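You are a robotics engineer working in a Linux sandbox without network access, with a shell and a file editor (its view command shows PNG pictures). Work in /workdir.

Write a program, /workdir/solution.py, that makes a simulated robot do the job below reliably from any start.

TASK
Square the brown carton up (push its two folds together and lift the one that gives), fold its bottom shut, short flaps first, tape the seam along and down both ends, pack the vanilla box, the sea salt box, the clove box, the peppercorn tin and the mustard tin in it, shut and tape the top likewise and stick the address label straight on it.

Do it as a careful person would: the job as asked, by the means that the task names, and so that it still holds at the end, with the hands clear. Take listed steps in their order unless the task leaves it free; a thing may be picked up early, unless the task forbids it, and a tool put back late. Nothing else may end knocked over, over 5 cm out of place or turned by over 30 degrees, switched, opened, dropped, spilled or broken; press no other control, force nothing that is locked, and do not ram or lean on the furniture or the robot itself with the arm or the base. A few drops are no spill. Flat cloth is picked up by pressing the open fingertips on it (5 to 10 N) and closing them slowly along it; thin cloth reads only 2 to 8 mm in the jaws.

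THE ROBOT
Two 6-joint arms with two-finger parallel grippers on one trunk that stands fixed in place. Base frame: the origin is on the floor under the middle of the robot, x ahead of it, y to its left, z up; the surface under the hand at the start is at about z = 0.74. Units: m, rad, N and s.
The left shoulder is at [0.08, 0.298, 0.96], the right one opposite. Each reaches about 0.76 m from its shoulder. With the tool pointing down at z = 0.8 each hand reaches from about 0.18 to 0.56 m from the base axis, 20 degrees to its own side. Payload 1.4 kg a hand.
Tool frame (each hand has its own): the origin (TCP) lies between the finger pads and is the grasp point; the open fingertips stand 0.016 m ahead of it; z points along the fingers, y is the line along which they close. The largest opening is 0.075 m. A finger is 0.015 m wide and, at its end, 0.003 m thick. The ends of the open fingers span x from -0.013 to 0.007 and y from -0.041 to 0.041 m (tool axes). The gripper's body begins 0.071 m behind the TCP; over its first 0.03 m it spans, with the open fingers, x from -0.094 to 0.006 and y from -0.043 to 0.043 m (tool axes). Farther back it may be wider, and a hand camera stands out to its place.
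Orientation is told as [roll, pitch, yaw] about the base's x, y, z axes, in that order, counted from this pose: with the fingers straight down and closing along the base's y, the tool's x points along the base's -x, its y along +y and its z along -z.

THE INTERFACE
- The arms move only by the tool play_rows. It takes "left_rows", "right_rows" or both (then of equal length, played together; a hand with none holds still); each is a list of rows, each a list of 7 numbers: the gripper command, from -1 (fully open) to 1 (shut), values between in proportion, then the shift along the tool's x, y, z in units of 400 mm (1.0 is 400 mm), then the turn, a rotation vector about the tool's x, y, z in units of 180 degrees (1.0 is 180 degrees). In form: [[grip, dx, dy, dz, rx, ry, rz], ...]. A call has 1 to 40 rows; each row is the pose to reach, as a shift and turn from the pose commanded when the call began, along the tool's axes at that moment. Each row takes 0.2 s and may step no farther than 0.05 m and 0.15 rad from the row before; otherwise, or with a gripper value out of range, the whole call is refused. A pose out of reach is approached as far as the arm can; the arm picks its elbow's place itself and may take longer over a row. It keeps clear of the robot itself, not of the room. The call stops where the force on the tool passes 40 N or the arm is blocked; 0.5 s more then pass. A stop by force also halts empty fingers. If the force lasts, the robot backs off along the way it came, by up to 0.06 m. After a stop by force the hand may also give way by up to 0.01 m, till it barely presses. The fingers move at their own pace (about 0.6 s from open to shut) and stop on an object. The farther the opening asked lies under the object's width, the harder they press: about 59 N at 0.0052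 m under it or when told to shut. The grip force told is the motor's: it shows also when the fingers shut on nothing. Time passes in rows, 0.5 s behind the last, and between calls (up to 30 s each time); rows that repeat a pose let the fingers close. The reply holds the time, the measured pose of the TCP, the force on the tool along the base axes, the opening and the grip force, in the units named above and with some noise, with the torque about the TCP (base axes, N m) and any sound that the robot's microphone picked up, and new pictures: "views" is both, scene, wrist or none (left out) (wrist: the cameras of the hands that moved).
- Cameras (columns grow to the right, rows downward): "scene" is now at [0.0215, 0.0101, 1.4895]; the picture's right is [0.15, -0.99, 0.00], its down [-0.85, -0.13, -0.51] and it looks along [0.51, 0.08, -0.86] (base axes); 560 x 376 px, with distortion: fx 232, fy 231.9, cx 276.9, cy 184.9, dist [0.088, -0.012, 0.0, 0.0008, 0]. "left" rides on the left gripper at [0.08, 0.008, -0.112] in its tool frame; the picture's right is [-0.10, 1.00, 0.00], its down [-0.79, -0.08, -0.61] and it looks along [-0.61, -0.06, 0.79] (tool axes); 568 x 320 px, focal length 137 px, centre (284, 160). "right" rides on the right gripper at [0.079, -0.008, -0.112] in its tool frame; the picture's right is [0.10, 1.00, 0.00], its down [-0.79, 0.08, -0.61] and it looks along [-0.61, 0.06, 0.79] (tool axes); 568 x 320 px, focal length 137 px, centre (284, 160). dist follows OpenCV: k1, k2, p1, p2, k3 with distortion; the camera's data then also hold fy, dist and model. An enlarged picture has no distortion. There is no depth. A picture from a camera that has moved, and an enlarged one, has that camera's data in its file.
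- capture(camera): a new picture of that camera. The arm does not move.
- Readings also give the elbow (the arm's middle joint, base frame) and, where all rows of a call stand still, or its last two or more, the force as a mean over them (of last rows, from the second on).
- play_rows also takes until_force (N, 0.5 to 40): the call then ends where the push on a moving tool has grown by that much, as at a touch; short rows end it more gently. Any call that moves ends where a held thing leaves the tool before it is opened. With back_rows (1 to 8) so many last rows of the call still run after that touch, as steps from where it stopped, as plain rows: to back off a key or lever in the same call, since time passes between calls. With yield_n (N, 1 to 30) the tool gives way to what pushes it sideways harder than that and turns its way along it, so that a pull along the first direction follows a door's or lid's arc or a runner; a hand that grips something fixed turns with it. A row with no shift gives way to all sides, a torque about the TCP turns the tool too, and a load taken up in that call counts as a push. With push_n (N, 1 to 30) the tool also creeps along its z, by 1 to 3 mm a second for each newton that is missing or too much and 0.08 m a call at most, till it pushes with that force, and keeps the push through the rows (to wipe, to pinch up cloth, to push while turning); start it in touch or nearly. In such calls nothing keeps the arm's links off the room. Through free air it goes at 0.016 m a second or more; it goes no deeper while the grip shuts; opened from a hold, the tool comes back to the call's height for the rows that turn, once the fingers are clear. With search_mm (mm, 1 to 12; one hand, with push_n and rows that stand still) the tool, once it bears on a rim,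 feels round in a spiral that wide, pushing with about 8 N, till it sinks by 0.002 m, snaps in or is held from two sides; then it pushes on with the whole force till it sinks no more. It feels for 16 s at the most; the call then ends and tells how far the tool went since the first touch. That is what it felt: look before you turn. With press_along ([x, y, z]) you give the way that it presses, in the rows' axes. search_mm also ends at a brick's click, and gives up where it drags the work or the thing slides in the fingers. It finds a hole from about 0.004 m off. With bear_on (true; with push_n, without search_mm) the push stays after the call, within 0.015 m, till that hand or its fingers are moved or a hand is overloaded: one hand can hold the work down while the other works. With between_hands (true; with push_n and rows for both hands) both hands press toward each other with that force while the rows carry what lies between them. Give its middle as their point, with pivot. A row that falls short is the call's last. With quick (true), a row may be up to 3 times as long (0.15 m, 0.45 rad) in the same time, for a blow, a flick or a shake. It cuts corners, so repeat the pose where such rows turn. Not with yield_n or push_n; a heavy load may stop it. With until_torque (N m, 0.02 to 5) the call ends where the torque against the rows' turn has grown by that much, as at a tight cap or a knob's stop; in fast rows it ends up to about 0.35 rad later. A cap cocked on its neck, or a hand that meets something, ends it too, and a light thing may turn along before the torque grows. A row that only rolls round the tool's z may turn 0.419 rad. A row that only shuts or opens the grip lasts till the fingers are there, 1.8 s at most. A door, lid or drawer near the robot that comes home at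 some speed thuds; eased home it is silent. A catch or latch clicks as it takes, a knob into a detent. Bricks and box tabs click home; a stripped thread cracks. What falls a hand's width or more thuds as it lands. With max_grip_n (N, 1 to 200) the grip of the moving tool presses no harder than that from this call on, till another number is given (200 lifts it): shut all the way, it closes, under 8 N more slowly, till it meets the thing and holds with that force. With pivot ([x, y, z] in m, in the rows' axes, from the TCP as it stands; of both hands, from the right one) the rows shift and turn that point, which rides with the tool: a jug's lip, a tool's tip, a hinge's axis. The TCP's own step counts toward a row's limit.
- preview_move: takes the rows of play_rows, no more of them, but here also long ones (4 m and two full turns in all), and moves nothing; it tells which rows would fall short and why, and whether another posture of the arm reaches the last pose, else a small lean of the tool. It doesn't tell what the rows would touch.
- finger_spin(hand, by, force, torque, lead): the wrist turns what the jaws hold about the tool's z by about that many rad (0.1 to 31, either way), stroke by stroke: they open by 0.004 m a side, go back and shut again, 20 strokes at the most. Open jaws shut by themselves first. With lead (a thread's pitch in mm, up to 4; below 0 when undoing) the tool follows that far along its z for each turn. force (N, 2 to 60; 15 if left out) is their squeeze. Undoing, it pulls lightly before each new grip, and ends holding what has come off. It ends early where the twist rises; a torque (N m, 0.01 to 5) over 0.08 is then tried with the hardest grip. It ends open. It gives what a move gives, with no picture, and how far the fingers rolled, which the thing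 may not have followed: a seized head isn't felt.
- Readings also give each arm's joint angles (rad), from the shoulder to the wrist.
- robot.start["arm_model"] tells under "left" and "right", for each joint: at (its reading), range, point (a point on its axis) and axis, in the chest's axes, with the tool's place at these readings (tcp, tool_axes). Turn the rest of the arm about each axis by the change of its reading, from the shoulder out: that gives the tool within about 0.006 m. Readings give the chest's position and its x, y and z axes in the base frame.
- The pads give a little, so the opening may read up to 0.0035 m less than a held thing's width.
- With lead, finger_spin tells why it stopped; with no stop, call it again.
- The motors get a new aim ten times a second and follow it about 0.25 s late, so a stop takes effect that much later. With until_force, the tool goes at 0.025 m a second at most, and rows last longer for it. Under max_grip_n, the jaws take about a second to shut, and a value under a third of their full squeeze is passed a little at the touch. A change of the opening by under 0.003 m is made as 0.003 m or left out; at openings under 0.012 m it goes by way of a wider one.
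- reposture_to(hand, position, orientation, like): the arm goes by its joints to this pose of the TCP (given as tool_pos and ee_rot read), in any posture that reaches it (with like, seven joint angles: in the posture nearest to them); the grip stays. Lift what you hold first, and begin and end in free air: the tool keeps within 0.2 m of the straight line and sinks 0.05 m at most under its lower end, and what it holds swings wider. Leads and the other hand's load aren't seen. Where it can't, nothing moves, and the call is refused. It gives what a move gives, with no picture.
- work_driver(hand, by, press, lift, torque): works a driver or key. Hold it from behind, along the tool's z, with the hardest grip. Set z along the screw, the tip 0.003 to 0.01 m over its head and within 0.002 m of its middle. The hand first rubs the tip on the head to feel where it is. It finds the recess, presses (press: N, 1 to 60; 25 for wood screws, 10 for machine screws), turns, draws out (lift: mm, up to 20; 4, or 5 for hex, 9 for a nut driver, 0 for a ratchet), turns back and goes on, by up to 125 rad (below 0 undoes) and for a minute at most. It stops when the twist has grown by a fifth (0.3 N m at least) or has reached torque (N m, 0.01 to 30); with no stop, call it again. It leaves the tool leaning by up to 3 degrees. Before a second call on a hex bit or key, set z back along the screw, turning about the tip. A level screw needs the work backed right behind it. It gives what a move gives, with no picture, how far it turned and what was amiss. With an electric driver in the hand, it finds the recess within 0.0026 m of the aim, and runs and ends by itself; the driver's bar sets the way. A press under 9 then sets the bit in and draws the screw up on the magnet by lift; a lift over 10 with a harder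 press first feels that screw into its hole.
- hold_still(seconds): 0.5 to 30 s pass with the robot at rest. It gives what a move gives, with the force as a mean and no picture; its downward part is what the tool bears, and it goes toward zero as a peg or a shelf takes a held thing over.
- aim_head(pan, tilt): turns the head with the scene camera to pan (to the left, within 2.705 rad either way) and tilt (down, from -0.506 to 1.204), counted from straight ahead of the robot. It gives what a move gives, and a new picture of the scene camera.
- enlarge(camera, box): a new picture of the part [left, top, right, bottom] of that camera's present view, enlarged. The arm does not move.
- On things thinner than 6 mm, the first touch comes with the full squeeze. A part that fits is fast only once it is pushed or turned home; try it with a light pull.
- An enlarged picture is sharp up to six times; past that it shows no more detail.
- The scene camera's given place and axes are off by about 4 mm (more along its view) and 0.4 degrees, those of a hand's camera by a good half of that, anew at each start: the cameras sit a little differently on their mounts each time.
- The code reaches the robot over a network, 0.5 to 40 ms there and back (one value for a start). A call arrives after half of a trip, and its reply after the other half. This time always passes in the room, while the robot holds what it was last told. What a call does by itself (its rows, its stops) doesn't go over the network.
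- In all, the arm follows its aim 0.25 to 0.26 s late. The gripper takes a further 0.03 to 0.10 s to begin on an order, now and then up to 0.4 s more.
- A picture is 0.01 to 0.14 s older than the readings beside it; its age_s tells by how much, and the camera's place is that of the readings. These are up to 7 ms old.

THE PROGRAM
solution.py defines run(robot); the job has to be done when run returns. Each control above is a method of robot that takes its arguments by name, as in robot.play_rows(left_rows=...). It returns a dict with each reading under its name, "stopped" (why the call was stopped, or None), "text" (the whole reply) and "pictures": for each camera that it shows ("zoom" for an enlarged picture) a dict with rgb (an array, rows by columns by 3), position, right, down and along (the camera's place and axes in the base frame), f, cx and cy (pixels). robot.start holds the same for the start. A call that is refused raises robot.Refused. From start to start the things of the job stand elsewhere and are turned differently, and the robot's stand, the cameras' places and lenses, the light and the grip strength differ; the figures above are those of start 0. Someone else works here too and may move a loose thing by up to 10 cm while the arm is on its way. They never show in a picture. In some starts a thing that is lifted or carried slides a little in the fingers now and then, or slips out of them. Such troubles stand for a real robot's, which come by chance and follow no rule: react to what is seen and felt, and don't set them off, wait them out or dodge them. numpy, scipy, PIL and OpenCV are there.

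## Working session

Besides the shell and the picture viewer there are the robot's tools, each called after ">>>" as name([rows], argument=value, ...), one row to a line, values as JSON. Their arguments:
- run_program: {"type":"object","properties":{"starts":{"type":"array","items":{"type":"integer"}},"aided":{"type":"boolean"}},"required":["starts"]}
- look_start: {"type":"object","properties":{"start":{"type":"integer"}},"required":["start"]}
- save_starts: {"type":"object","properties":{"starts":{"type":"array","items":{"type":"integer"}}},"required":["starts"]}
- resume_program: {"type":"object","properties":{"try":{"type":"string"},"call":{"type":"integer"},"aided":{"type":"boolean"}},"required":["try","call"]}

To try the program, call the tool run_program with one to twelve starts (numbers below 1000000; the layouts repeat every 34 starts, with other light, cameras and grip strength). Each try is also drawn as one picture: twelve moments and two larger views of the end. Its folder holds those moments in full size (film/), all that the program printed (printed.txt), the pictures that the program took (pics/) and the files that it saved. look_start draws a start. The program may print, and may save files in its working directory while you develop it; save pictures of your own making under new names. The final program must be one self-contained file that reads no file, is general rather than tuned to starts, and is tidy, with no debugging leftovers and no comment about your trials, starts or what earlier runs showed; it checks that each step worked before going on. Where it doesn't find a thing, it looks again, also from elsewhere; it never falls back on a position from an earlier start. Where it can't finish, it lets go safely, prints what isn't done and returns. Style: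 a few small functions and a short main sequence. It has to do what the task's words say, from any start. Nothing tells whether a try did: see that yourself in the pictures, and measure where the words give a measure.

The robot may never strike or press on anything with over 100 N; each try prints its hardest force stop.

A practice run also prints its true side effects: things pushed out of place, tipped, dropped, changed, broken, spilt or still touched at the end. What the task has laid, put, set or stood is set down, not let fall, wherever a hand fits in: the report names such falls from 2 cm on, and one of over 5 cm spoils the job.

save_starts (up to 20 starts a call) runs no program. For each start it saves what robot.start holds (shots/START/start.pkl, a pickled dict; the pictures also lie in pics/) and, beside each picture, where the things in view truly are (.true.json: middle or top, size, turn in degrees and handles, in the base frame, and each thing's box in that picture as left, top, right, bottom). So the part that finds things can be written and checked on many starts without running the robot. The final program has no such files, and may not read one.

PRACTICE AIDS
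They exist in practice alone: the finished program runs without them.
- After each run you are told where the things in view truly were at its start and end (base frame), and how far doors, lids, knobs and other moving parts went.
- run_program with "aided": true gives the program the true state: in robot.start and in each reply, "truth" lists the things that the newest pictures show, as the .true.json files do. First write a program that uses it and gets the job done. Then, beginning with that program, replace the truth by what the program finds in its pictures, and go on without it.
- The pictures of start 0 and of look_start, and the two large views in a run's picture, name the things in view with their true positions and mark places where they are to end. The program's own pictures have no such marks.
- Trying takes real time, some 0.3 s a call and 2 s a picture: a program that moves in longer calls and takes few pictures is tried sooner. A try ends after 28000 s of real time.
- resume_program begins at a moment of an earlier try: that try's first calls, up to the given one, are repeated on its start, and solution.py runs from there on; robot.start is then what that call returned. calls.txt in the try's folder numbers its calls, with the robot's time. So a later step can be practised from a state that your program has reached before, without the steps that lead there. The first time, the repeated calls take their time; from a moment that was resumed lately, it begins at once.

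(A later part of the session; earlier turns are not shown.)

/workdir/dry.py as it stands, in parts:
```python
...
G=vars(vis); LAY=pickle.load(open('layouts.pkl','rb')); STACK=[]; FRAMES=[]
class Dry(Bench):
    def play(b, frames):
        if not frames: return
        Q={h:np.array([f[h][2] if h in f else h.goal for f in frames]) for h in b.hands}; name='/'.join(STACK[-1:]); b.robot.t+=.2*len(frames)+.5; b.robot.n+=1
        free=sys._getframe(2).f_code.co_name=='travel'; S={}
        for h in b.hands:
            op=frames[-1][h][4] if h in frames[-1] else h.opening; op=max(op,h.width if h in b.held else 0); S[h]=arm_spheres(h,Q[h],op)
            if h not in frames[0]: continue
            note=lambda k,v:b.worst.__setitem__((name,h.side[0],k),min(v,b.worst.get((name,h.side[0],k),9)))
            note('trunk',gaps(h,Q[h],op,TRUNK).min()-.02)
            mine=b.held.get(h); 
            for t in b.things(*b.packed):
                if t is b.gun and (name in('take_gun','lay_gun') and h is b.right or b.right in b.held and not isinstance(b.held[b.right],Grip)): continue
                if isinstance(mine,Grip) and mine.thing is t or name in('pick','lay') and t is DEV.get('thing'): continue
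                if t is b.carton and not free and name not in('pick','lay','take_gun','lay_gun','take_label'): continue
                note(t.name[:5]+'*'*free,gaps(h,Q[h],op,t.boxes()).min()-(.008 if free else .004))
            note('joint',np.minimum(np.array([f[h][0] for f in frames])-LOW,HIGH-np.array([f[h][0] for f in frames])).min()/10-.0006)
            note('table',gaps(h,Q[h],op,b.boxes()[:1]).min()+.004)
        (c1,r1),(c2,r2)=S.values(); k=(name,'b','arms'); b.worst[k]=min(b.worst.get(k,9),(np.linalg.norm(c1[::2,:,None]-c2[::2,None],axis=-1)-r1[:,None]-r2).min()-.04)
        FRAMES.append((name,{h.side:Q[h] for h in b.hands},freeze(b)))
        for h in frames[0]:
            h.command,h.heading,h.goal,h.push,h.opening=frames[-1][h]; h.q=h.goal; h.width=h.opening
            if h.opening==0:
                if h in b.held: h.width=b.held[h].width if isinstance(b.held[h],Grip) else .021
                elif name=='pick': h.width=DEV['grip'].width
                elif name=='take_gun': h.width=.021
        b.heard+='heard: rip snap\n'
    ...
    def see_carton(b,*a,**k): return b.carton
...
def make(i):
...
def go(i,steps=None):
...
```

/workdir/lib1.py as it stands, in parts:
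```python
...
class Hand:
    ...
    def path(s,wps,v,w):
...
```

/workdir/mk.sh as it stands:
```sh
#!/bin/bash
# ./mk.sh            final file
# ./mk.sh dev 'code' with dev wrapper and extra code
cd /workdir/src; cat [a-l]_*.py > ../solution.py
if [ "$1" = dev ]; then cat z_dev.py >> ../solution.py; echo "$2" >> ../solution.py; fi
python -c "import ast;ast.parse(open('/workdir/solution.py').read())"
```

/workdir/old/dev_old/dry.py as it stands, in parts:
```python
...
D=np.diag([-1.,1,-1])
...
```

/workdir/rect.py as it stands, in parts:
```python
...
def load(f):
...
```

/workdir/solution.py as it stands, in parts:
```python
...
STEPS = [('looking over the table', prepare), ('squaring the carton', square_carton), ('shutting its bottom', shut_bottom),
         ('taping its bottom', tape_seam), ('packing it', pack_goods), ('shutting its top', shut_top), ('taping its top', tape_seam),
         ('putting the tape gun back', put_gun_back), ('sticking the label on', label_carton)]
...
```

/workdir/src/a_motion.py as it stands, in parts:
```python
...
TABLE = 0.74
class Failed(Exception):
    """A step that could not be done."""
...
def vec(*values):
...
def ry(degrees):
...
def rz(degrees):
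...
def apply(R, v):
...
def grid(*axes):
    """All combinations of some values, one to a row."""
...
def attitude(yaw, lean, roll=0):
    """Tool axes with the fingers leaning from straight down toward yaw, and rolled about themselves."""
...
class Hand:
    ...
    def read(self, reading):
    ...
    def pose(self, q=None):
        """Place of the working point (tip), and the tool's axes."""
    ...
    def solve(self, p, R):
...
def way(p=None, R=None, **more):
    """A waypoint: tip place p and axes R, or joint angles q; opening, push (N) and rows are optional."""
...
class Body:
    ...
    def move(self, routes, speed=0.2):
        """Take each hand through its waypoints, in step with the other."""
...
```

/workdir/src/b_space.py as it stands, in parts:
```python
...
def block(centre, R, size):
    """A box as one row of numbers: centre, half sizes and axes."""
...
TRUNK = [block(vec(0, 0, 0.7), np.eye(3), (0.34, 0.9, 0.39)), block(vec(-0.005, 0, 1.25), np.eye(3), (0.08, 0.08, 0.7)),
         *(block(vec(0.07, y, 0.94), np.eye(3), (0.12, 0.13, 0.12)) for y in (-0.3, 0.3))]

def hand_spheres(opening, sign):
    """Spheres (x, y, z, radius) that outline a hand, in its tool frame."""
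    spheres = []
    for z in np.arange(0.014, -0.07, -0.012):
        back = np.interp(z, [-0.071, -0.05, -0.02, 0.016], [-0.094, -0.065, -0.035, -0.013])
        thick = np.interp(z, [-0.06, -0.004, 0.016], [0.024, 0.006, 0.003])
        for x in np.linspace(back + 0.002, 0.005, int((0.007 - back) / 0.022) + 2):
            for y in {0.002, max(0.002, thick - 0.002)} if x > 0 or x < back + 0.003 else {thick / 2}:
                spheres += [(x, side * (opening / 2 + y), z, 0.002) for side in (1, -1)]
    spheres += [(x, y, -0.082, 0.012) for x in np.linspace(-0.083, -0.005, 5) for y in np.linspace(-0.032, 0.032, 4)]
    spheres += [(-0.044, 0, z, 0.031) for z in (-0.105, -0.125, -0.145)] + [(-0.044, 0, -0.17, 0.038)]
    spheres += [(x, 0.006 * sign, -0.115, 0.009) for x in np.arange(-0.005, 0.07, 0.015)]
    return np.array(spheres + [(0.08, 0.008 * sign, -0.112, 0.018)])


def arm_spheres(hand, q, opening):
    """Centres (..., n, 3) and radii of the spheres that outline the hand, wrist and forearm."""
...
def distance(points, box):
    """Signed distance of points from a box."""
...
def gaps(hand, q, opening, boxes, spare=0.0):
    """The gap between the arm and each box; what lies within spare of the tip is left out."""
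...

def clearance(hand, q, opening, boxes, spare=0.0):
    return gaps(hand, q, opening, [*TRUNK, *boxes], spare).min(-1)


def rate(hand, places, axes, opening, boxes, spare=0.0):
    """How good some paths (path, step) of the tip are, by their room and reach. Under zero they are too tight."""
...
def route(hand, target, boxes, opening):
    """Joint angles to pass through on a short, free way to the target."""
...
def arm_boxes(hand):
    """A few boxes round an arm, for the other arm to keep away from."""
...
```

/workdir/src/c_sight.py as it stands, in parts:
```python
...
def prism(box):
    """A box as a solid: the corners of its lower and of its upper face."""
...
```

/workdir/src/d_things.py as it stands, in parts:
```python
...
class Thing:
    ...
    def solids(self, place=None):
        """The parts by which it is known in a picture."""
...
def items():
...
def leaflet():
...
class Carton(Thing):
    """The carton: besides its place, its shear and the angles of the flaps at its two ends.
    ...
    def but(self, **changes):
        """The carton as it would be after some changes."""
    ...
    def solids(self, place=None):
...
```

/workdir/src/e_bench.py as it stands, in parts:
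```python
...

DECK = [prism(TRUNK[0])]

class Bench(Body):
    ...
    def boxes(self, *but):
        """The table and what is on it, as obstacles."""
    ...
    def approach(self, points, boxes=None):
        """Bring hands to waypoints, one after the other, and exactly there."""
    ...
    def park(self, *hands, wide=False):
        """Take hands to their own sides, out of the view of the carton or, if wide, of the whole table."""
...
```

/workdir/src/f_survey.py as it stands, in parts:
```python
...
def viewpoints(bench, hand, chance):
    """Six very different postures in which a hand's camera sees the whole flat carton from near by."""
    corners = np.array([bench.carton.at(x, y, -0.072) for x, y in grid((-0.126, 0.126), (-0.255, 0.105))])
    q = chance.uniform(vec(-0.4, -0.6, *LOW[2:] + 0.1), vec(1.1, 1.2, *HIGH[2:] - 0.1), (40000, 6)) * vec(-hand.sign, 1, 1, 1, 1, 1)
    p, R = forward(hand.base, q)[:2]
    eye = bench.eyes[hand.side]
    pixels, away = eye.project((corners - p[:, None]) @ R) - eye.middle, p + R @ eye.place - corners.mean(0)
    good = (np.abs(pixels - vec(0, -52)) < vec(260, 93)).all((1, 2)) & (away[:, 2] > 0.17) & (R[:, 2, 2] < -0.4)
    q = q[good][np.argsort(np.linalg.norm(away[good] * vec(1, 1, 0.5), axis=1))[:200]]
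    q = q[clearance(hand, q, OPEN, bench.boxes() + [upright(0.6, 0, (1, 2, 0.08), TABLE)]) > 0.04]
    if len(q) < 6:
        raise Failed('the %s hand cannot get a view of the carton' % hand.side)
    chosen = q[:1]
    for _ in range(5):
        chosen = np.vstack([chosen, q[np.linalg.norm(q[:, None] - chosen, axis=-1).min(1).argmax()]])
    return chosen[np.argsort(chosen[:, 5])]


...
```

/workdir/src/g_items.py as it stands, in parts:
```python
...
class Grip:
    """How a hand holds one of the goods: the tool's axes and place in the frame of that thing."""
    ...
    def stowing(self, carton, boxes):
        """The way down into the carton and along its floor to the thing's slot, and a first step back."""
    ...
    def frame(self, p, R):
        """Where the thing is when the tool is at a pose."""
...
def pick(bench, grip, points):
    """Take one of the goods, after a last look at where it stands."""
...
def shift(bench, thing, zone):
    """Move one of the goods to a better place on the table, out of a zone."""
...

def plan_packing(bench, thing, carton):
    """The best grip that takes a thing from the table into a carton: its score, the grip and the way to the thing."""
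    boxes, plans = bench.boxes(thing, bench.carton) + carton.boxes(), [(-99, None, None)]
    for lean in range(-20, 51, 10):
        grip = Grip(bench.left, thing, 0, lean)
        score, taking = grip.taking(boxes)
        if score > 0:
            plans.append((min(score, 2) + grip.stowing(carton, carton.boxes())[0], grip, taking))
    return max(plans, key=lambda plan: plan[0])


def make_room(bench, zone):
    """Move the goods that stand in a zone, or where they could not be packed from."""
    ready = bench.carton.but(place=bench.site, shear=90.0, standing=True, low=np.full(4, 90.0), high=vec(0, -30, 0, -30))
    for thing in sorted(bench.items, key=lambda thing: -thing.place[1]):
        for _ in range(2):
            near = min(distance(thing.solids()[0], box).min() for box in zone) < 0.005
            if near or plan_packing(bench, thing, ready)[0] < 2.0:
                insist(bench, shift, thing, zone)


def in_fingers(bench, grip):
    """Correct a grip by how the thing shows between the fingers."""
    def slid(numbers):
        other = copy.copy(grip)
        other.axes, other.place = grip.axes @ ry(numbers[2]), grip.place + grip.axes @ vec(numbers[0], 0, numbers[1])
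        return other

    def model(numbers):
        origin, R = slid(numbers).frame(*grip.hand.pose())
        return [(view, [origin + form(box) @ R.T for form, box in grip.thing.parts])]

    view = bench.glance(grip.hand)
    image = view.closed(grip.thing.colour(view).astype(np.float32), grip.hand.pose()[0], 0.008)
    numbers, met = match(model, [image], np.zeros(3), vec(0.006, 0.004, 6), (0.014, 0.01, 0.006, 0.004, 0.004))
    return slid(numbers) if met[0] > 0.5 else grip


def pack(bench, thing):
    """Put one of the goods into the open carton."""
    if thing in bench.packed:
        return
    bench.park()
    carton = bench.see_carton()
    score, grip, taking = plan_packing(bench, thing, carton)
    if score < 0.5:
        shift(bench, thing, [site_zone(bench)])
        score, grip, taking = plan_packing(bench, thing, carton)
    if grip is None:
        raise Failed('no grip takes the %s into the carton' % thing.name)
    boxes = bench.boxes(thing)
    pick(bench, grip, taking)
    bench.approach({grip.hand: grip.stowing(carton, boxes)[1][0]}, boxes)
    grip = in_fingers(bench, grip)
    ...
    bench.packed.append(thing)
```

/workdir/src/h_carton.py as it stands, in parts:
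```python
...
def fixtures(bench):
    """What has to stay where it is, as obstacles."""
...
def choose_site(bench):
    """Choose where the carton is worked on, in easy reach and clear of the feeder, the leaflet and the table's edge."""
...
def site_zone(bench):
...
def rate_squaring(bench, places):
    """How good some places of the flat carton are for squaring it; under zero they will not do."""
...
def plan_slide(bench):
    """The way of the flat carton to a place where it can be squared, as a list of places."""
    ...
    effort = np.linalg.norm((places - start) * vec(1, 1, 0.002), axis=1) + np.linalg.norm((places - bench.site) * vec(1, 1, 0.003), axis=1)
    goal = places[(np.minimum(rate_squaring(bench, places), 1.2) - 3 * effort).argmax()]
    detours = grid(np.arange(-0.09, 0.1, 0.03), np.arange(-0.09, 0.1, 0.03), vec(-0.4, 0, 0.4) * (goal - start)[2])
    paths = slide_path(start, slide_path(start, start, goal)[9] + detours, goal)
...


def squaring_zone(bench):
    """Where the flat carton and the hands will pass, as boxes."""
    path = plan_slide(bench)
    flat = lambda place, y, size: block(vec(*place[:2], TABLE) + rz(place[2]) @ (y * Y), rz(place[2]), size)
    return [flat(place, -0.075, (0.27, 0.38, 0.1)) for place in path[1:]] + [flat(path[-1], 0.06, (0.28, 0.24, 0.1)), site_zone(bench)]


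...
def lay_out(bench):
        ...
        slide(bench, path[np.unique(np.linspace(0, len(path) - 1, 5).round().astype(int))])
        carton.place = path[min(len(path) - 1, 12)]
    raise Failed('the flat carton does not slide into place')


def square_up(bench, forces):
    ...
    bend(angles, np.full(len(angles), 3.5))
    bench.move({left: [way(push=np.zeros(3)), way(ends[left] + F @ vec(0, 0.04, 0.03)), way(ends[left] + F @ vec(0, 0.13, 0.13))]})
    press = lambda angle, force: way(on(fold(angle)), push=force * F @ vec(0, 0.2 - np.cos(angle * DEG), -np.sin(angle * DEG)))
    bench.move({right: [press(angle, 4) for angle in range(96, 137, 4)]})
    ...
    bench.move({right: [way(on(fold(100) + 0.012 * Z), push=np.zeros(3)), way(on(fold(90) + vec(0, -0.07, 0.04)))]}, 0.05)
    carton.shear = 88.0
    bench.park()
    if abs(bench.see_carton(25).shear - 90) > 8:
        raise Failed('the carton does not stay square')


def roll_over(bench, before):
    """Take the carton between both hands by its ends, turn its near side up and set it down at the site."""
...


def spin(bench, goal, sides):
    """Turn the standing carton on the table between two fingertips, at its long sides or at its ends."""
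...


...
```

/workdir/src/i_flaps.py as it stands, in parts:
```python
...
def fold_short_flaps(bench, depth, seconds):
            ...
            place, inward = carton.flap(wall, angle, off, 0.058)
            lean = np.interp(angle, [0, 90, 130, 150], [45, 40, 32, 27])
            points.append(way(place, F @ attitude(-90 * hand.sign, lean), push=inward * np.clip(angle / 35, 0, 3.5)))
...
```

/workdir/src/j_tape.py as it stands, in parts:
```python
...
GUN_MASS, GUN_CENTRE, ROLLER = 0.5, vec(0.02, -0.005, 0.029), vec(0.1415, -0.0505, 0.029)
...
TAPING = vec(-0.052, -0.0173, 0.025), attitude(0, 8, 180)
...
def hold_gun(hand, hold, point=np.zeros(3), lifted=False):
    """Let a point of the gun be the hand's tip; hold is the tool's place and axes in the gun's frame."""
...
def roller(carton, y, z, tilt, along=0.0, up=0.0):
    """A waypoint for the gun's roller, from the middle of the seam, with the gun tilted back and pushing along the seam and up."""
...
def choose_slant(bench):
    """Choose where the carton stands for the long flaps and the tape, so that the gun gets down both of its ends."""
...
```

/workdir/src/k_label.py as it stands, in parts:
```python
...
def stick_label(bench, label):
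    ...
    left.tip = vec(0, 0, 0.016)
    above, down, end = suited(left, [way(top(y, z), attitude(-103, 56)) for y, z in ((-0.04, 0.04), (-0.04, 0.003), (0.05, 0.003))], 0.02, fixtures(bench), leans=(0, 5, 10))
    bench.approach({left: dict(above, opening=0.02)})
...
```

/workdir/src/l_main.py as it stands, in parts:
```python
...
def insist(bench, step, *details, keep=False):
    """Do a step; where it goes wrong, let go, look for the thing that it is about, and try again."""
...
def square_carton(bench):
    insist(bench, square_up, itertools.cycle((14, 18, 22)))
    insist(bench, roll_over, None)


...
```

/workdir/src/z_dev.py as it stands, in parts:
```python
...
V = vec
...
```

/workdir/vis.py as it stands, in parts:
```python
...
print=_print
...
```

```bash
cd /workdir; python - <<'EOF'
p='src/h_carton.py'; s=open(p).read()
a=s.index("def roll_over("); b=s.index("def spin(")
s=s[:a]+'''def rolling_route(bench, hand, middles, frames):
    """Waypoints on which two fingertips go to an end wall, go along with the carton and leave it."""
    hand.tip, t = vec(0.005, 0, 0.016), np.clip(np.linspace(-1 / 3, 4 / 3, 11), 0, 1)
    places = middles + apply(frames, [vec(-0.018, hand.sign * (0.1085 + gap), 0.018) for gap in [0.025] + [0] * 9 + [0.025]])
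    g = grid(range(45, 76, 5), range(30, 61, 10), range(30, 61, 10), (0, 8))
    axes = frames @ ry(-g[:, :1] - g[:, 3:] * (t - 0.5)) @ attitude(-90 * hand.sign, 90 - g[:, 1:2] - t * (g[:, 2:3] - g[:, 1:2]), 180)
    score = rate(hand, np.broadcast_to(places, axes.shape[:-1]), axes, 0.04, bench.boxes(bench.carton)) - (((g - (60, 45, 45, 0)) / (40, 40, 40, 10)) ** 2).sum(1)
    return [way(p, R, push=-7 * hand.sign * frame @ Y) for p, R, frame in zip(places, axes[score.argmax()], frames)]


def roll_over(bench, standing):
    """Take the carton between both hands by its ends, turn its near side up and set it down at the site."""
    bench.park()
    carton = bench.see_carton()
    if carton.standing == standing:
        return
    low, high = (carton.low, carton.high) if carton.standing else (np.where(carton.high > 60, 90.0, 0.0), np.zeros(4))
    after = carton.but(place=bench.site, standing=standing, low=low, high=high, shear=90.0 if carton.low.max() + carton.high.max() > 60 else carton.shear)
    if not standing:
        after.low, after.high = high, low
    (start, F), end, t = carton.frame(), after.frame()[0], np.linspace(0, 1, 7)
    frames = np.array([F] * 2 + list(rz((1 - t) * carton.place[2]) @ ry(90 * t)) + [ry(90)] * 2)
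    lowest = ((np.vstack(carton.solids()).reshape(-1, 3) - start) @ F @ frames[2:-2, 2].T).min(0)
    middles = np.array([start] * 2 + [vec(*(start + k * (end - start))[:2], TABLE + 0.02 - z) for k, z in zip(t, lowest)] + [end] * 2)
    routes = {hand: rolling_route(bench, hand, middles, frames) for hand in bench.hands}
    bench.approach({hand: dict(route[0], opening=0.04, push=np.zeros(3)) for hand, route in routes.items()})
    bench.move({hand: [way(route[1]['p']), dict(route[1], rows=3)] for hand, route in routes.items()}, 0.05)
    if abs(np.linalg.norm(bench.left.pose()[0] - bench.right.pose()[0]) - 0.217) > 0.018:
        raise Failed('the hands did not get the carton between them')
    bench.move({hand: route[2:-2] for hand, route in routes.items()}, 0.1)
    vars(carton).update(vars(after))
    bench.move({hand: [route[-2], way(push=route[-2]['push'] - Z, rows=2), way(push=np.zeros(3)), way(route[-1]['p'])] for hand, route in routes.items()}, 0.05)


'''+s[b:]
open(p,'w').write(s)
EOF
python - <<'EOF'
import os; os.chdir('/workdir'); import sys; sys.path.insert(0,'.')
from vis import *
c=Carton(); c.place=V(.42,0,0); c.shear=90; c.low=V(10,10,10,10); c.high=V(80,80,80,80)
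for st in (False,True):
    c.standing=st; B=c.boxes(); print(st,'wall0',B[0][:3],'low0',B[1][:3],'high0',B[2][:3])
EOF
```

```text
False wall0 [ 0.42  -0.     0.742] low0 [0.333 0.    0.748] high0 [ 0.477 -0.     0.779]
True wall0 [ 0.497 -0.     0.865] low0 [ 0.49  -0.     0.778] high0 [ 0.46  -0.     0.923]
```

```bash
cd /workdir; python - <<'EOF'
p='src/h_carton.py'; s=open(p).read()
s=s.replace("""    if not standing:
        after.low, after.high = high, low
""","").replace("shear=90.0 if carton.low.max() + carton.high.max() > 60 else carton.shear)","shear=90.0)")
s=s.replace("    path = plan_slide(bench)\n        if","    path = plan_slide(bench)\n        if")
s=s.replace("""    goal = places[(np.minimum(rate_squaring(bench, places), 1.2) - 3 * effort).argmax()]
""","""    goal = places[(np.minimum(rate_squaring(bench, places), 1.2) - 3 * effort + 0.3 * (places == start).all(1)).argmax()]
""").replace("carton.place = path[min(len(path) - 1, 12)]","carton.place = path[-1]")
open(p,'w').write(s)
p='src/l_main.py'; s=open(p).read()
s=s.replace("""    insist(bench, roll_over, None)
    insist(bench, roll_over, None)""","""    insist(bench, roll_over, False)
    insist(bench, roll_over, True)""").replace("insist(bench, roll_over, None)","insist(bench, roll_over, True)")
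open(p,'w').write(s)
EOF
ONCE=1 timeout 500 python dry.py 99 0 2>&1 | tail -5
```

```text
0 ok t959 cpu31 site [0.42  0.005] [ 0.485  0.005 62.   ] [ 0.44 -0.44 40.  ] shift2 slide1 spin6 | lay:l:carto-5 roll_over:r:trunk-2 fold_short_flaps:l:carto*-4 fold_short_flaps:r:carto*-4 take_gun:r:addre-1 lay_gun:r:addre-1 tape_seam:b:arms-3 finish_strip:r:trunk-1 finish_strip:b:arms-25 take_label:r:addre-6 stick_label:b:arms-31
```

```bash
cd /workdir; cat > all.sh <<'EOF'
#!/bin/bash
# ./all.sh steps [layouts]
S=$1; shift; L=${@:-$(python -c "import pickle;print(*sorted(pickle.load(open('/workdir/layouts.pkl','rb'))))")}
echo $L | tr ' ' '\n' | ONCE=1 xargs -P2 -I{} sh -c "python dry.py $S {} 2>&1 | tail -3 | tr '\n' ' ' | sed 's/^ */{}: /' > /tmp/dry_{}.txt; echo >> /tmp/dry_{}.txt"
for i in $L; do cat /tmp/dry_$i.txt; done
EOF
chmod +x all.sh; time ./all.sh 2 | cut -c1-330
```

```text
0: 0 ok t141 cpu13 site [0.42  0.005] [ 0.485  0.005 62.   ] [ 0.44 -0.44 40.  ] shift2 slide1 | roll_over:r:trunk-2 
1: 1 ok t158 cpu18 site [0.415 0.025] [ 0.48  -0.005 59.   ] [ 0.42 -0.42 40.  ] shift3 slide1 | 
2: 2 ok t153 cpu15 site [0.45 0.  ] [ 0.485  0.    62.   ] [ 0.52 -0.5  40.  ] shift4 | 
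3: 3 ok t184 cpu20 site [0.42 0.  ] [ 0.485  0.    62.   ] [ 0.46 -0.5  40.  ] shift5 slide1 | roll_over:r:trunk-15 
4: 4 ok t155 cpu14 site [0.45 0.  ] [ 0.485  0.    62.   ] [ 0.52 -0.46 50.  ] shift4 | 
5: Trying again: the right hand cannot reach [ 0.339 -0.048  0.836] ['roll_over:175', 'approach:49', 'travel:35'] 
6: 6 ok t172 cpu20 site [0.425 0.   ] [ 0.49  0.   65.  ] [ 0.42 -0.52 40.  ] shift4 slide1 | pick:l:trunk-2 
7: 7 ok t210 cpu21 site [0.425 0.   ] [ 0.49  0.   65.  ] [ 0.48 -0.52 40.  ] shift4 slide3 | 
8: 8 ok t157 cpu16 site [0.425 0.   ] [ 0.49  0.   65.  ] [ 0.44 -0.4  80.  ] shift4 | 
9: 9 ok t170 cpu17 site [0.425 0.   ] [ 0.49  0.   65.  ] [ 0.48 -0.5  40.  ] shift4 slide1 | pick:l:trunk-3 roll_over:r:trunk-20 
10: 10 ok t190 cpu19 site [0.435 0.095] [ 0.485  0.05  62.   ] [ 0.46 -0.4  50.  ] shift4 slide1 | pick:l:trunk-16 slide:l:table-4 slide:r:addre*-8 slide:r:table-4 slide:r:addre-2 roll_over:l:trunk-13 
11: 11 ok t143 cpu14 site [0.39 0.  ] [ 0.455 -0.03  65.   ] [ 0.46 -0.56 40.  ] shift3 | 
12: 12 ok t150 cpu15 site [0.425 0.   ] [ 0.49  0.   65.  ] [ 0.52 -0.5  40.  ] shift4 | 
13: 13 ok t184 cpu18 site [0.425 0.   ] [ 0.49  0.   65.  ] [ 0.48 -0.48 40.  ] shift5 slide1 | 
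14: 14 ok t178 cpu16 site [0.445 0.   ] [ 0.495  0.    65.   ] [ 0.44 -0.58 40.  ] shift4 slide1 | 
15: 15 ok t159 cpu17 site [0.39 0.  ] [ 0.455 -0.015 68.   ] [ 0.5  -0.48 50.  ] shift3 slide1 | 
16: 16 ok t177 cpu17 site [0.425 0.   ] [ 0.49  0.   65.  ] [ 0.36 -0.4  40.  ] shift4 slide1 | pick:r:trunk-34 shift:r:trunk-23 square_up:b:arms-3 
17: 17 ok t171 cpu14 site [0.425 0.   ] [ 0.49  0.   65.  ] [ 0.52 -0.5  40.  ] shift4 slide1 | 
18: Trying again: the left hand cannot reach [0.5   0.361 0.872] ['square_up:140', 'move:229', 'steps:204'] 
19: Trying again: the right hand cannot reach [ 0.339 -0.048  0.836] ['roll_over:175', 'approach:49', 'travel:35'] 
20: 20 ok t122 cpu13 site [0.425 0.   ] [ 0.49  0.   65.  ] [ 0.52 -0.5  40.  ] shift2 | roll_over:l:trunk-10 
26: 26 ok t156 cpu16 site [0.425 0.   ] [ 0.49  0.   65.  ] [ 0.46 -0.52 40.  ] shift4 | square_up:r:addre-3 
27: 27 ok t174 cpu15 site [0.39 0.  ] [ 0.455 -0.015 68.   ] [ 0.38 -0.58 40.  ] shift4 slide1 | 
32: 32 ok t162 cpu17 site [0.42 0.  ] [ 0.485  0.    62.   ] [ 0.52 -0.5  40.  ] shift3 slide1 | 
real	3m28.718s
user	6m31.980s
sys	0m6.007s
```

```bash
cd /workdir; python - <<'EOF'
p='src/h_carton.py'; s=open(p).read()
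a=s.index("def rolling_route("); b=s.index("def spin(")
s=s[:a]+'''def lifting_route(bench, hand, middles, frames):
    """Waypoints on which two fingertips go to an end wall, go along with the carton and leave it."""
    hand.tip, t = vec(0.005, 0, 0.016), np.clip(np.linspace(-1 / 3, 4 / 3, 11), 0, 1)
    places = middles + apply(frames, [vec(-0.018, hand.sign * (0.1085 + gap), 0.018) for gap in [0.025] + [0] * 9 + [0.025]])
    g = grid((15, 30, *range(45, 76, 5)), range(30, 61, 10), range(30, 61, 10), (0, 8))
    axes = frames @ ry(-g[:, :1] - g[:, 3:] * (t - 0.5)) @ attitude(-90 * hand.sign, 90 - g[:, 1:2] - t * (g[:, 2:3] - g[:, 1:2]), 180)
    score = rate(hand, np.broadcast_to(places, axes.shape[:-1]), axes, 0.04, bench.boxes(bench.carton)) - (((g - (55, 45, 45, 0)) / (50, 40, 40, 10)) ** 2).sum(1)
    return [way(p, R, push=-7 * hand.sign * frame @ Y) for p, R, frame in zip(places, axes[score.argmax()], frames)]


def lift_to_site(bench, after, angle):
    """Take the carton between both hands by its ends, turn its near side up by an angle and set it down as it is to be after."""
    carton, t = bench.carton, np.linspace(0, 1, 7)
    (start, F), end = carton.frame(), after.frame()[0]
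    frames = np.array([F] * 2 + list(rz((1 - t) * carton.place[2]) @ ry(angle * t)) + [ry(angle)] * 2)
    lowest = ((np.vstack(carton.solids()).reshape(-1, 3) - start) @ F @ frames[2:-2, 2].T).min(0)
    middles = np.array([start] * 2 + [vec(*(start + k * (end - start))[:2], TABLE + 0.02 - z) for k, z in zip(t, lowest)] + [end] * 2)
    routes = {hand: lifting_route(bench, hand, middles, frames) for hand in bench.hands}
    bench.approach({hand: dict(route[0], opening=0.04) for hand, route in routes.items()})
    bench.move({hand: [way(route[1]['p']), dict(route[1], rows=3)] for hand, route in routes.items()}, 0.05)
    if abs(np.linalg.norm(bench.left.pose()[0] - bench.right.pose()[0]) - 0.217) > 0.018:
        raise Failed('the hands did not get the carton between them')
    bench.move({hand: route[2:-2] for hand, route in routes.items()}, 0.1)
    vars(carton).update(vars(after))
    bench.move({hand: [route[-2], way(push=route[-2]['push'] - Z, rows=2), way(push=np.zeros(3)), way(route[-1]['p'])] for hand, route in routes.items()}, 0.05)
    bench.park()
    bench.see_carton(3)


def roll_over(bench, standing):
    """Turn the carton's near side up, so that it stands if it lay and lies if it stood."""
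    bench.park()
    carton = bench.see_carton()
    if (np.abs(carton.place - bench.site) > vec(0.025, 0.035, 10)).any():
        lift_to_site(bench, carton.but(place=bench.site), 0)
    if carton.standing != standing:
        low, high = (carton.low, carton.high) if carton.standing else (np.where(carton.high > 60, 90.0, 0.0), np.zeros(4))
        lift_to_site(bench, carton.but(place=bench.site, standing=standing, low=low, high=high, shear=90.0), 90)


'''+s[b:]
s=s.replace("""    bench.move({left: [way(push=np.zeros(3)), way(ends[left] + F @ vec(0, 0.04, 0.03)), way(ends[left] + F @ vec(0, 0.13, 0.13))]})
""","""    bench.move({left: [way(push=np.zeros(3)), way(ends[left] + F @ vec(-0.01, 0.03, 0.03))]})
    carton.shear = 88.0
    bench.park(left)
""").replace("""    carton.shear = 88.0
    bench.park()
    if abs""","""    bench.park()
    if abs""")
open(p,'w').write(s)
p='src/b_space.py'; s=open(p).read()
a=s.index("TRUNK = "); b=s.index("def hand_spheres")
s=s[:a]+'''TRUNK = [block(vec(0, 0, 0.7), np.eye(3), (0.37, 0.93, 0.42)), block(vec(-0.005, 0, 1.25), np.eye(3), (0.1, 0.1, 0.7)),
         *(block(vec(0.07, y, 0.94), np.eye(3), (0.13, 0.14, 0.13)) for y in (-0.3, 0.3))]


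'''+s[b:]
open(p,'w').write(s)
p='src/e_bench.py'; s=open(p).read()
s=s.replace("DECK = [prism(TRUNK[0])]","DECK = [prism(block(vec(0, 0, 0.7), np.eye(3), (0.34, 0.9, 0.39)))]")
open(p,'w').write(s)
s=open('dry.py').read(); s=s.replace("TRUNK).min()-.02)","TRUNK).min()-.002)"); open('dry.py','w').write(s)
EOF
cat > t.py <<'EOF'
from dry import *
for i in (1,4,8,12,17):
    b=make(i); b.gun_home=b.gun.place; choose_site(b); zone=squaring_zone(b)
    ready = b.carton.but(place=b.site, shear=90.0, standing=True, low=np.full(4, 90.0), high=vec(0, -30, 0, -30))
    out=[]
    for t in b.items:
        d=[distance(t.solids()[0], box).min() for box in zone]; s,g,_=plan_packing(b,t,ready)
        out.append('%s%s z%.0f s%.0f sc%.1f'%(t.name[:3],t.place[:2].round(2),1e3*min(d[:-1]),1e3*d[-1],s))
    print(i,*out)
for t in b.items:
    print(t.name,[round(float(Grip(b.left,t,0,l).stowing(ready,ready.boxes())[0]),1) for l in range(-20,51,10)])
EOF
python t.py
```

```text
1 van[0.5  0.25] z-17 s-26 sc3.5 sea[0.58 0.37] z128 s109 sc0.6 clo[0.53 0.12] z1 s-36 sc-99.0 pep[0.24 0.43] z184 s180 sc2.8 mus[0.35 0.27] z23 s18 sc5.0
4 van[0.67 0.2 ] z7 s36 sc-99.0 sea[0.67 0.32] z34 s102 sc0.3 clo[0.56 0.34] z28 s102 sc3.9 pep[0.59 0.51] z206 s279 sc3.6 mus[0.58 0.23] z-50 s4 sc4.3
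8 van[0.6  0.23] z-37 s-9 sc0.2 sea[0.59 0.44] z152 s201 sc0.6 clo[0.66 0.06] z58 s9 sc2.6 pep[0.48 0.44] z153 s216 sc3.6 mus[0.4  0.26] z-36 s36 sc4.7
12 van[0.49 0.24] z52 s-3 sc3.5 sea[0.61 0.35] z201 s121 sc0.6 clo[0.35 0.29] z98 s62 sc3.5 pep[0.58 0.12] z-15 s-40 sc3.6 mus[0.66 0.27] z136 s51 sc3.6
17 van[0.39 0.43] z207 s187 sc3.5 sea[0.7  0.06] z101 s41 sc-99.0 clo[0.55 0.28] z76 s56 sc3.9 pep[0.43 0.23] z19 s-1 sc3.6 mus[0.61 0.13] z24 s-36 sc3.6
vanilla box [0.6, 1.5, 1.5, 1.3, -1.8, -1.8, -2.5, -2.4]
sea salt box [-0.4, -0.3, -0.5, -2.3, -1.4, -1.9, -1.7, -1.9]
clove box [-99.0, -4.3, -3.7, -0.3, 1.5, 1.9, 1.9, 1.6]
peppercorn tin [0.6, 0.3, 0.1, -0.2, 0.9, 1.6, 1.2, 1.4]
mustard tin [1.5, 2.2, 2.4, 2.7, 2.4, 1.6, -2.0, -2.0]
```

```bash
cd /workdir; python - <<'EOF'
p='src/g_items.py'; s=open(p).read()
a=s.index("def plan_packing("); b=s.index("def in_fingers(")
s=s[:a]+'''def plan_packing(bench, thing, carton):
    """The best grip that takes a thing from the table into a carton: how far it falls short of the ideal, the grip and the way to the thing."""
    boxes, plans = bench.boxes(thing, bench.carton) + carton.boxes(), []
    for lean in range(-20, 51, 10):
        grip = Grip(bench.left, thing, 0, lean)
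        plans.append((grip.stowing(carton, carton.boxes())[0], grip, *grip.taking(boxes)))
    ideal = max(plan[0] for plan in plans) + 1.5
    return min(((ideal - stowing - min(score, 1.5), grip, taking) for stowing, grip, score, taking in plans), key=lambda plan: plan[0])


def make_room(bench, zone):
    """Move the goods that stand in a zone, or where they could not be packed from."""
    ready = bench.carton.but(place=bench.site, shear=90.0, standing=True, low=np.full(4, 90.0), high=vec(0, -30, 0, -30))
    for thing in sorted(bench.items, key=lambda thing: -thing.place[1]):
        for _ in range(2):
            near = min(distance(thing.solids()[0], box).min() for box in zone) < 0.005
            if not near and plan_packing(bench, thing, ready)[0] < 1.0:
                break
            insist(bench, shift, thing, zone)


'''+s[b:]
a=s.index("    score, grip, taking = plan_packing(bench, thing, carton)\n    if score < 0.5"); b=s.index("    boxes = bench.boxes(thing)\n    pick(")
s=s[:a]+'''    if plan_packing(bench, thing, carton)[0] > 1.6:
        shift(bench, thing, [site_zone(bench)])
    shortfall, grip, taking = plan_packing(bench, thing, carton)
    if shortfall > 10:
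        raise Failed('no grip takes the %s into the carton' % thing.name)
'''+s[b:]
open(p,'w').write(s)
EOF
cat > t.py <<'EOF'
from dry import *
b=go(2)
for name,Q,st in FRAMES:
    if name in('finish_strip','stick_label','tape_seam','hold_flaps','start_strip'):
        s=pickle.loads(st); S=[]
        for h,d in zip(b.hands,s['hands']): h.load=d['load']; S.append(arm_spheres(h,Q[h.side],d['opening']))
        (c1,r1),(c2,r2)=S; D=np.linalg.norm(c1[:,:,None]-c2[:,None],axis=-1)-r1[:,None]-r2; n=len(r2)-8-len(b.right.load); E=D.copy(); E[:,:,n:-8]=9
        k=np.unravel_index(D.argmin(),D.shape); k2=np.unravel_index(E.argmin(),D.shape)
        if D.min()<.04: print(name,s['n'],'all %.0f'%(1e3*D.min()),'row',k[0],'/',len(D),c1[k[0],k[1]],r1[k[1]],r2[k[2]],'| noload %.0f'%(1e3*E.min()),k2[0],r1[k2[1]],r2[k2[2]])
EOF
python t.py
```

```text
    Trying again: the left hand cannot reach [ 0.538 -0.043  0.886] ['stick_label:37', 'approach:49', 'travel:35']
    Trying again: the left hand cannot reach [ 0.538 -0.043  0.886] ['stick_label:37', 'approach:49', 'travel:35']
    Trying again: the left hand cannot reach [ 0.538 -0.043  0.886] ['stick_label:37', 'approach:49', 'travel:35']
2 FAILED sticking the label on: the left hand cannot reach [ 0.538 -0.043  0.886] t1019 cpu32 site [0.45 0.  ] [ 0.515  0.    62.   ] [ 0.52 -0.5  40.  ] shift2 spin6 | lay:l:carto-7 fold_short_flaps:l:carto*-4 fold_short_flaps:r:carto*-4 take_gun:r:addre-1 lay_gun:r:addre-1 tape_seam:b:arms-3 finish_strip:b:arms-25 take_label:r:addre-6
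start_strip 102 all 37 row 27 / 28 [0.501 0.03  0.99 ] 0.002 0.028 | noload 97 27 0.012 0.002
tape_seam 103 all 37 row 0 / 8 [0.501 0.03  0.99 ] 0.002 0.028 | noload 97 4 0.012 0.002
hold_flaps 104 all 36 row 2 / 4 [0.524 0.046 0.957] 0.002 0.013 | noload 97 0 0.012 0.002
finish_strip 106 all 14 row 7 / 27 [0.501 0.058 0.934] 0.002 0.013 | noload 80 22 0.042 0.002
finish_strip 110 all 34 row 9 / 18 [0.498 0.075 0.956] 0.002 0.013 | noload 86 1 0.042 0.002
start_strip 251 all 37 row 27 / 28 [0.501 0.03  0.917] 0.002 0.028 | noload 97 27 0.012 0.002
tape_seam 252 all 37 row 0 / 8 [0.501 0.03  0.917] 0.002 0.028 | noload 97 4 0.012 0.002
hold_flaps 253 all 36 row 2 / 4 [0.524 0.046 0.884] 0.002 0.013 | noload 97 0 0.012 0.002
finish_strip 255 all 14 row 7 / 27 [0.501 0.058 0.861] 0.002 0.013 | noload 92 21 0.042 0.002
finish_strip 259 all 34 row 9 / 18 [0.498 0.075 0.883] 0.002 0.013 | noload 89 3 0.042 0.002
```

```bash
cd /workdir; python - <<'EOF'
p='src/b_space.py'; s=open(p).read()
s=s.replace('''def clearance(hand, q, opening, boxes, spare=0.0):
    return gaps(hand, q, opening, [*TRUNK, *boxes], spare).min(-1)
''','''def clearance(hand, q, opening, boxes, spare=0.0):
    """The least gap to the boxes; the trunk's boxes have their margin built in, so its gap counts for more."""
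    room = gaps(hand, q, opening, [*TRUNK, *boxes], spare)
    return np.minimum(3 * room[..., :len(TRUNK)].min(-1) + 0.006, room[..., len(TRUNK):].min(-1))
''')
open(p,'w').write(s)
p='src/k_label.py'; s=open(p).read()
s=s.replace("""0.02, fixtures(bench), leans=(0, 5, 10))""","""0.02,
                              fixtures(bench) + arm_boxes(right), range(-10, 31, 10), range(-10, 11, 5))""")
open(p,'w').write(s)
p='src/i_flaps.py'; s=open(p).read()
s=s.replace("[0, 90, 130, 150], [45, 40, 32, 27]","[-30, 10, 90, 130, 150], [58, 45, 40, 32, 27]")
open(p,'w').write(s)
p='src/f_survey.py'; s=open(p).read()
s=s.replace("TABLE)]) > 0.04]","TABLE)]) > 0.045]")
open(p,'w').write(s)
EOF
./all.sh 99 2 5 10 18 | cut -c1-500
```

```text
2: 2 ok t969 cpu33 site [0.45 0.  ] [ 0.5  0.  65. ] [ 0.52 -0.5  40.  ] shift2 spin6 | lay:l:carto-7 take_gun:r:addre-1 lay_gun:r:addre-1 tape_seam:b:arms-4 finish_strip:b:arms-25 take_label:r:addre-6 stick_label:b:arms-19 
5: Trying again: the right hand finds no free way ['stick_label:42', 'park:58', 'travel:39', 'route:128'] 
10: Trying again: the right hand cannot reach [0.495 0.022 0.932] ['stick_label:32', 'approach:49', 'travel:35'] 
18: Trying again: the right hand cannot reach [0.377 0.101 0.836] ['roll_over:187', 'lift_to_site:171', 'approach:49', 'travel:35'] 
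```

```bash
cd /workdir; cat > t.py <<'EOF'
from dry import *
def lr(b,hand,middles,frames):
    if hand is b.right:
        print(b.carton.place,b.site,b.label.place,b.leaflet.place,b.low)
        hand.tip=V(.005,0,.016); places = middles + apply(frames, [vec(-0.018, hand.sign * (0.1085 + gap), 0.018) for gap in [0.025] + [0] * 9 + [0.025]])
        for g in ((60,45),(45,45),(30,45),(30,60),(15,60),(45,70)):
            q,m=hand.solve(places,frames@ry(-g[0])@attitude(-90*hand.sign,90-g[1],180)); print(g,m.round(1), q[m.argmin()].round(1))
        raise SystemExit
G['lifting_route']=lr
go(18)
EOF
python t.py; cat > t.py <<'EOF'
from dry import *
_r=G['route']
def r(hand,target,boxes,op):
    try: return _r(hand,target,boxes,op)
    except Failed:
        q=np.linspace(hand.goal,target,9); g=gaps(hand,q,op,boxes); k=np.flatnonzero(g.min(0)<.03); print(len(boxes),k,hand.goal,target); print((g[:,k].T*1e3).round()); raise SystemExit
G['route']=r
go(5)
EOF
python t.py
```

```text
[  0.44   0.22 -20.  ] [0.39  0.075 0.   ] [ 0.45  -0.212  2.   ] [  0.634   0.193 -10.25 ] [ 0.19  -0.552]
(60, 45) [-0.1 -0.1 -0.1 -0.   0.   0.1  0.1  0.2  0.2  0.1  0.1] [ 1.   0.8  2.3 -1.1  0.5  2.1]
(45, 45) [-0.3 -0.3 -0.3 -0.2 -0.2 -0.1 -0.   0.1  0.2  0.2  0.2] [ 1.   0.7  2.3 -0.8  0.3  2.4]
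(30, 45) [-0.5 -0.5 -0.5 -0.4 -0.3 -0.2 -0.1 -0.   0.1  0.1  0.2] [ 0.9  0.6  2.2 -0.6  0.1  2.5]
(30, 60) [-0.6 -0.6 -0.6 -0.5 -0.4 -0.3 -0.2 -0.1  0.1  0.1  0.1] [ 1.   0.6  2.  -0.1  0.3  2.6]
(15, 60) [-0.7 -0.7 -0.7 -0.6 -0.5 -0.4 -0.2 -0.1  0.   0.   0.1] [0.9 0.6 1.9 0.1 0.1 2.7]
(45, 70) [-0.6 -0.6 -0.6 -0.5 -0.4 -0.3 -0.2 -0.1  0.   0.   0.1] [1.1 0.6 1.9 0.  0.7 2.7]
35 [27 28 29] [1.16  0.784 1.302 1.327 1.117 0.3  ] [-0.181 -0.541  2.123  0.825 -0.308 -0.324]
[[-17.  43. 112. 182. 248. 307. 346. 379. 404.]
 [  7.   3.  72. 141. 207. 259. 302. 337. 364.]
 [ 37.  30.  43. 103. 168. 219. 262. 298. 327.]]
```

```bash
cd /workdir; cat > t.py <<'EOF'
from dry import *
b=make(12); b.gun_home=b.gun.place; choose_site(b); choose_slant(b); print(b.slant)
stations = (-0.135, -0.05, 3), (-0.115, 0.02, 3), (-0.02, 0.012, 0), (0.102, 0.012, 25), (0.13, 0, 55), (0.1205, -0.05, 55), (0.15, -0.04, 30)
hold_gun(b.right, TAPING, ROLLER, True); h=b.right
for place in (V(.465,0,67),V(.49,0,65),V(.475,0,70)):
  for low in (0.,90.):
    P=[roller(b.carton.but(place=place,standing=True,low=np.full(4,low)),*s) for s in stations]
    q,m=h.solve(np.array([p['p'] for p in P]),np.array([p['R'] for p in P])); print(place,low,m.round(2),(1e3*gaps(h,q,.022,TRUNK).min(1)).round(),(1e3*gaps(h,q,.022,b.boxes(b.gun,b.carton,*b.items)).min(1)).round())
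EOF
python t.py
```

```text
[ 0.49  0.   59.  ]
[ 0.465  0.    67.   ] 0.0 [0.58 0.61 0.71 0.92 0.59 0.52 0.69] [153. 155. 167. 124.  13.  21.  74.] [120. 175. 182. 183. 170. 120. 130.]
[ 0.465  0.    67.   ] 90.0 [0.58 0.61 0.71 0.69 0.49 0.23 0.51] [151. 155. 160. 110.  13.  -4.  57.] [ 48. 118. 110. 110.  98.  48.  57.]
[ 0.49  0.   65.  ] 0.0 [0.61 0.59 0.73 0.99 0.66 0.59 0.76] [151. 152. 163. 131.  31.  38.  86.] [120. 172. 182. 183. 170. 120. 130.]
[ 0.49  0.   65.  ] 90.0 [0.61 0.63 0.73 0.76 0.52 0.27 0.58] [150. 152. 161. 118.  31.  -1.  78.] [ 47. 118. 109. 109.  98.  47.  57.]
[ 0.475  0.    70.   ] 0.0 [0.53 0.55 0.65 0.92 0.58 0.46 0.66] [150. 151. 163. 135.  26.  34.  88.] [120. 178. 182. 183. 171. 120. 130.]
[ 0.475  0.    70.   ] 90.0 [0.53 0.55 0.65 0.69 0.42 0.2  0.48] [149. 152. 161. 109.  26.  -4.  68.] [ 48. 117. 109. 109.  97.  48.  58.]
```

```bash
cd /workdir; ./mk.sh dev '
def run(robot):
    b=Body(robot); h=b.right; ch=np.random.default_rng(1); out=[]
    b.move({b.left: way(vec(.3,.45,1.1))}); b.move({h: way(vec(.36,-.25,1.03),attitude(0,40))})
    q=ch.uniform(vec(-.9,-.6,1.2,-1.4,-1.3,-1.9),vec(1.5,1.3,3,1.4,1.3,1.9),(20000,6)); p,R=forward(h.seat,q)[:2]
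    g=gaps(h,q,OPEN,TRUNK).min(1); q2,m=h.solve(p+vec(.08,0,.04),R); ok=(g>-.03)&(g<.03)&(m>.05)&(R[:,2,2]<.1)&(gaps(h,q2,OPEN,TRUNK).min(1)>.04)&(p[:,2]>.75)
    p0,R0=h.told(h.command)
    for a,c in list(zip(q2[ok],q[ok]))[:350]:
        P,A=h.told(np.vstack([np.linspace(h.command,a,5)[1:],np.linspace(a,c,3)[1:]]))
        try: r=robot.preview_move(right_rows=np.column_stack([-np.ones(len(P)),(P-p0)@R0/.4,rotvec(R0.T@A)/np.pi]).tolist())["text"]
        except robot.Refused as e: r="REF"+str(e)
        out.append((c,r))
    pickle.dump(out,open("guard.pkl","wb")); _print(len(out))
'
```

```text
(no output)
```

>>> run_program(starts=[34], aided=true)

```text
start 34: the program crashed; ended at 0 s after 0 calls; force stops 0; side effects: none; picture: runs/053_start34/film.png
truly, at the start (base frame, m): vanilla box middle [0.606, 0.135, 0.753], turned 110.0 degrees; brown carton inside top [0.385, 0.07, 0.818], turned -90.0 degrees; sea salt box middle [0.464, 0.319, 0.76], turned 14.0 degrees; clove box middle [0.59, 0.274, 0.758], turned 67.0 degrees; peppercorn tin middle [0.384, 0.235, 0.76], turned 47.0 degrees; mustard tin middle [0.263, 0.365, 0.76], turned 91.0 degrees; address label middle [0.55, -0.275, 0.815], turned -90.0 degrees; brown carton back bottom flap middle [0.341, -0.08, 0.751], turned to 0.0 degrees (shut 90.0, open 0.0); brown carton front bottom flap middle [0.341, 0.07, 0.742], turned to 0.0 degrees (shut 90.0, open 0.0); brown carton left bottom flap middle [0.345, 0.1, 0.748], turned to 0.0 degrees (shut 90.0, open 0.0); brown carton back wall middle [0.43, -0.08, 0.751], turned to 178.0 degrees (shut 90.0, open 0.0); brown carton left wall middle [0.43, 0.1, 0.748], turned to 2.0 degrees (shut 90.0, open 0.0); brown carton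 back top flap middle [0.519, -0.08, 0.751], turned to 0.0 degrees (shut 90.0, open 0.0); brown carton left top flap middle [0.515, 0.1, 0.748], turned to 0.0 degrees (shut 90.0, open 0.0); label feeder middle [0.576, -0.275, 0.777], turned -90.0 degrees
truly, at the end (base frame, m): vanilla box middle [0.606, 0.135, 0.753], turned 110.0 degrees; brown carton inside top [0.385, 0.07, 0.818], turned -90.0 degrees; sea salt box middle [0.464, 0.319, 0.76], turned 14.0 degrees; clove box middle [0.59, 0.274, 0.758], turned 67.0 degrees; peppercorn tin middle [0.384, 0.235, 0.76], turned 47.0 degrees; mustard tin middle [0.263, 0.365, 0.76], turned 91.0 degrees; address label middle [0.55, -0.275, 0.815], turned -90.0 degrees; brown carton back bottom flap middle [0.341, -0.08, 0.751], turned to 0.0 degrees (shut 90.0, open 0.0); brown carton front bottom flap middle [0.341, 0.07, 0.742], turned to 0.0 degrees (shut 90.0, open 0.0); brown carton left bottom flap middle [0.345, 0.1, 0.748], turned to 0.0 degrees (shut 90.0, open 0.0); brown carton back wall middle [0.43, -0.08, 0.751], turned to 178.0 degrees (shut 90.0, open 0.0); brown carton left wall middle [0.43, 0.1, 0.748], turned to 2.0 degrees (shut 90.0, open 0.0); brown carton back top flap middle [0.519, -0.08, 0.751], turned to 0.0 degrees (shut 90.0, open 0.0); brown carton left top flap middle [0.515, 0.1, 0.748], turned to 0.0 degrees (shut 90.0, open 0.0); label feeder middle [0.576, -0.275, 0.777], turned -90.0 degrees
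truly, parts that move: brown carton back bottom flap turns from 90 (shut) to 0 (open) degrees: 0 at the start, 0 to 0 on the way, 0 at the end; brown carton front bottom flap turns from 90 (shut) to 0 (open) degrees: 0 at the start, 0 to 0 on the way, 0 at the end; brown carton left bottom flap turns from 90 (shut) to 0 (open) degrees: 0 at the start, 0 to 0 on the way, 0 at the end; brown carton back wall turns from 90 (shut) to 0 (open) degrees: 178 at the start, 178 to 178 on the way, 178 at the end; brown carton left wall turns from 90 (shut) to 0 (open) degrees: 2 at the start, 2 to 2 on the way, 2 at the end; brown carton back top flap turns from 90 (shut) to 0 (open) degrees: 0 at the start, 0 to 0 on the way, 0 at the end; brown carton left top flap turns from 90 (shut) to 0 (open) degrees: 0 at the start, 0 to 0 on the way, 0 at the end
Traceback (most recent call last):
  File "solution.py", line 1999, in run
    b.move({b.left: way(vec(.3,.45,1.1))}); b.move({h: way(vec(.36,-.25,1.03),attitude(0,40))})
    ~~~~~~^^^^^^^^^^^^^^^^^^^^^^^^^^^^^^^^
  File "solution.py", line 229, in move
    states[h] += self.steps(h, states[h][-1], points[h], count)
                 ~~~~~~~~~~^^^^^^^^^^^^^^^^^^^^^^^^^^^^^^^^^^^^
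  File "solution.py", line 204, in steps
    raise Failed('the %s hand cannot reach %s' % (hand.side, p1.round(3)))
<run_path>.Failed: the left hand cannot reach [0.3  0.45 1.1 ]
```

```bash
cd /workdir; python - <<'EOF'
s=open('solution.py').read()
s=s.replace("b.move({b.left: way(vec(.3,.45,1.1))}); b.move({h: way(vec(.36,-.25,1.03),attitude(0,40))})","b.move({b.left: way(q=b.left.solve(vec(.25,.45,1.1),attitude(30,45))[0])}); b.move({h: way(q=h.solve(vec(.36,-.25,1.03),attitude(0,40))[0])})")
open('solution.py','w').write(s)
EOF
```

```text
(no output)
```

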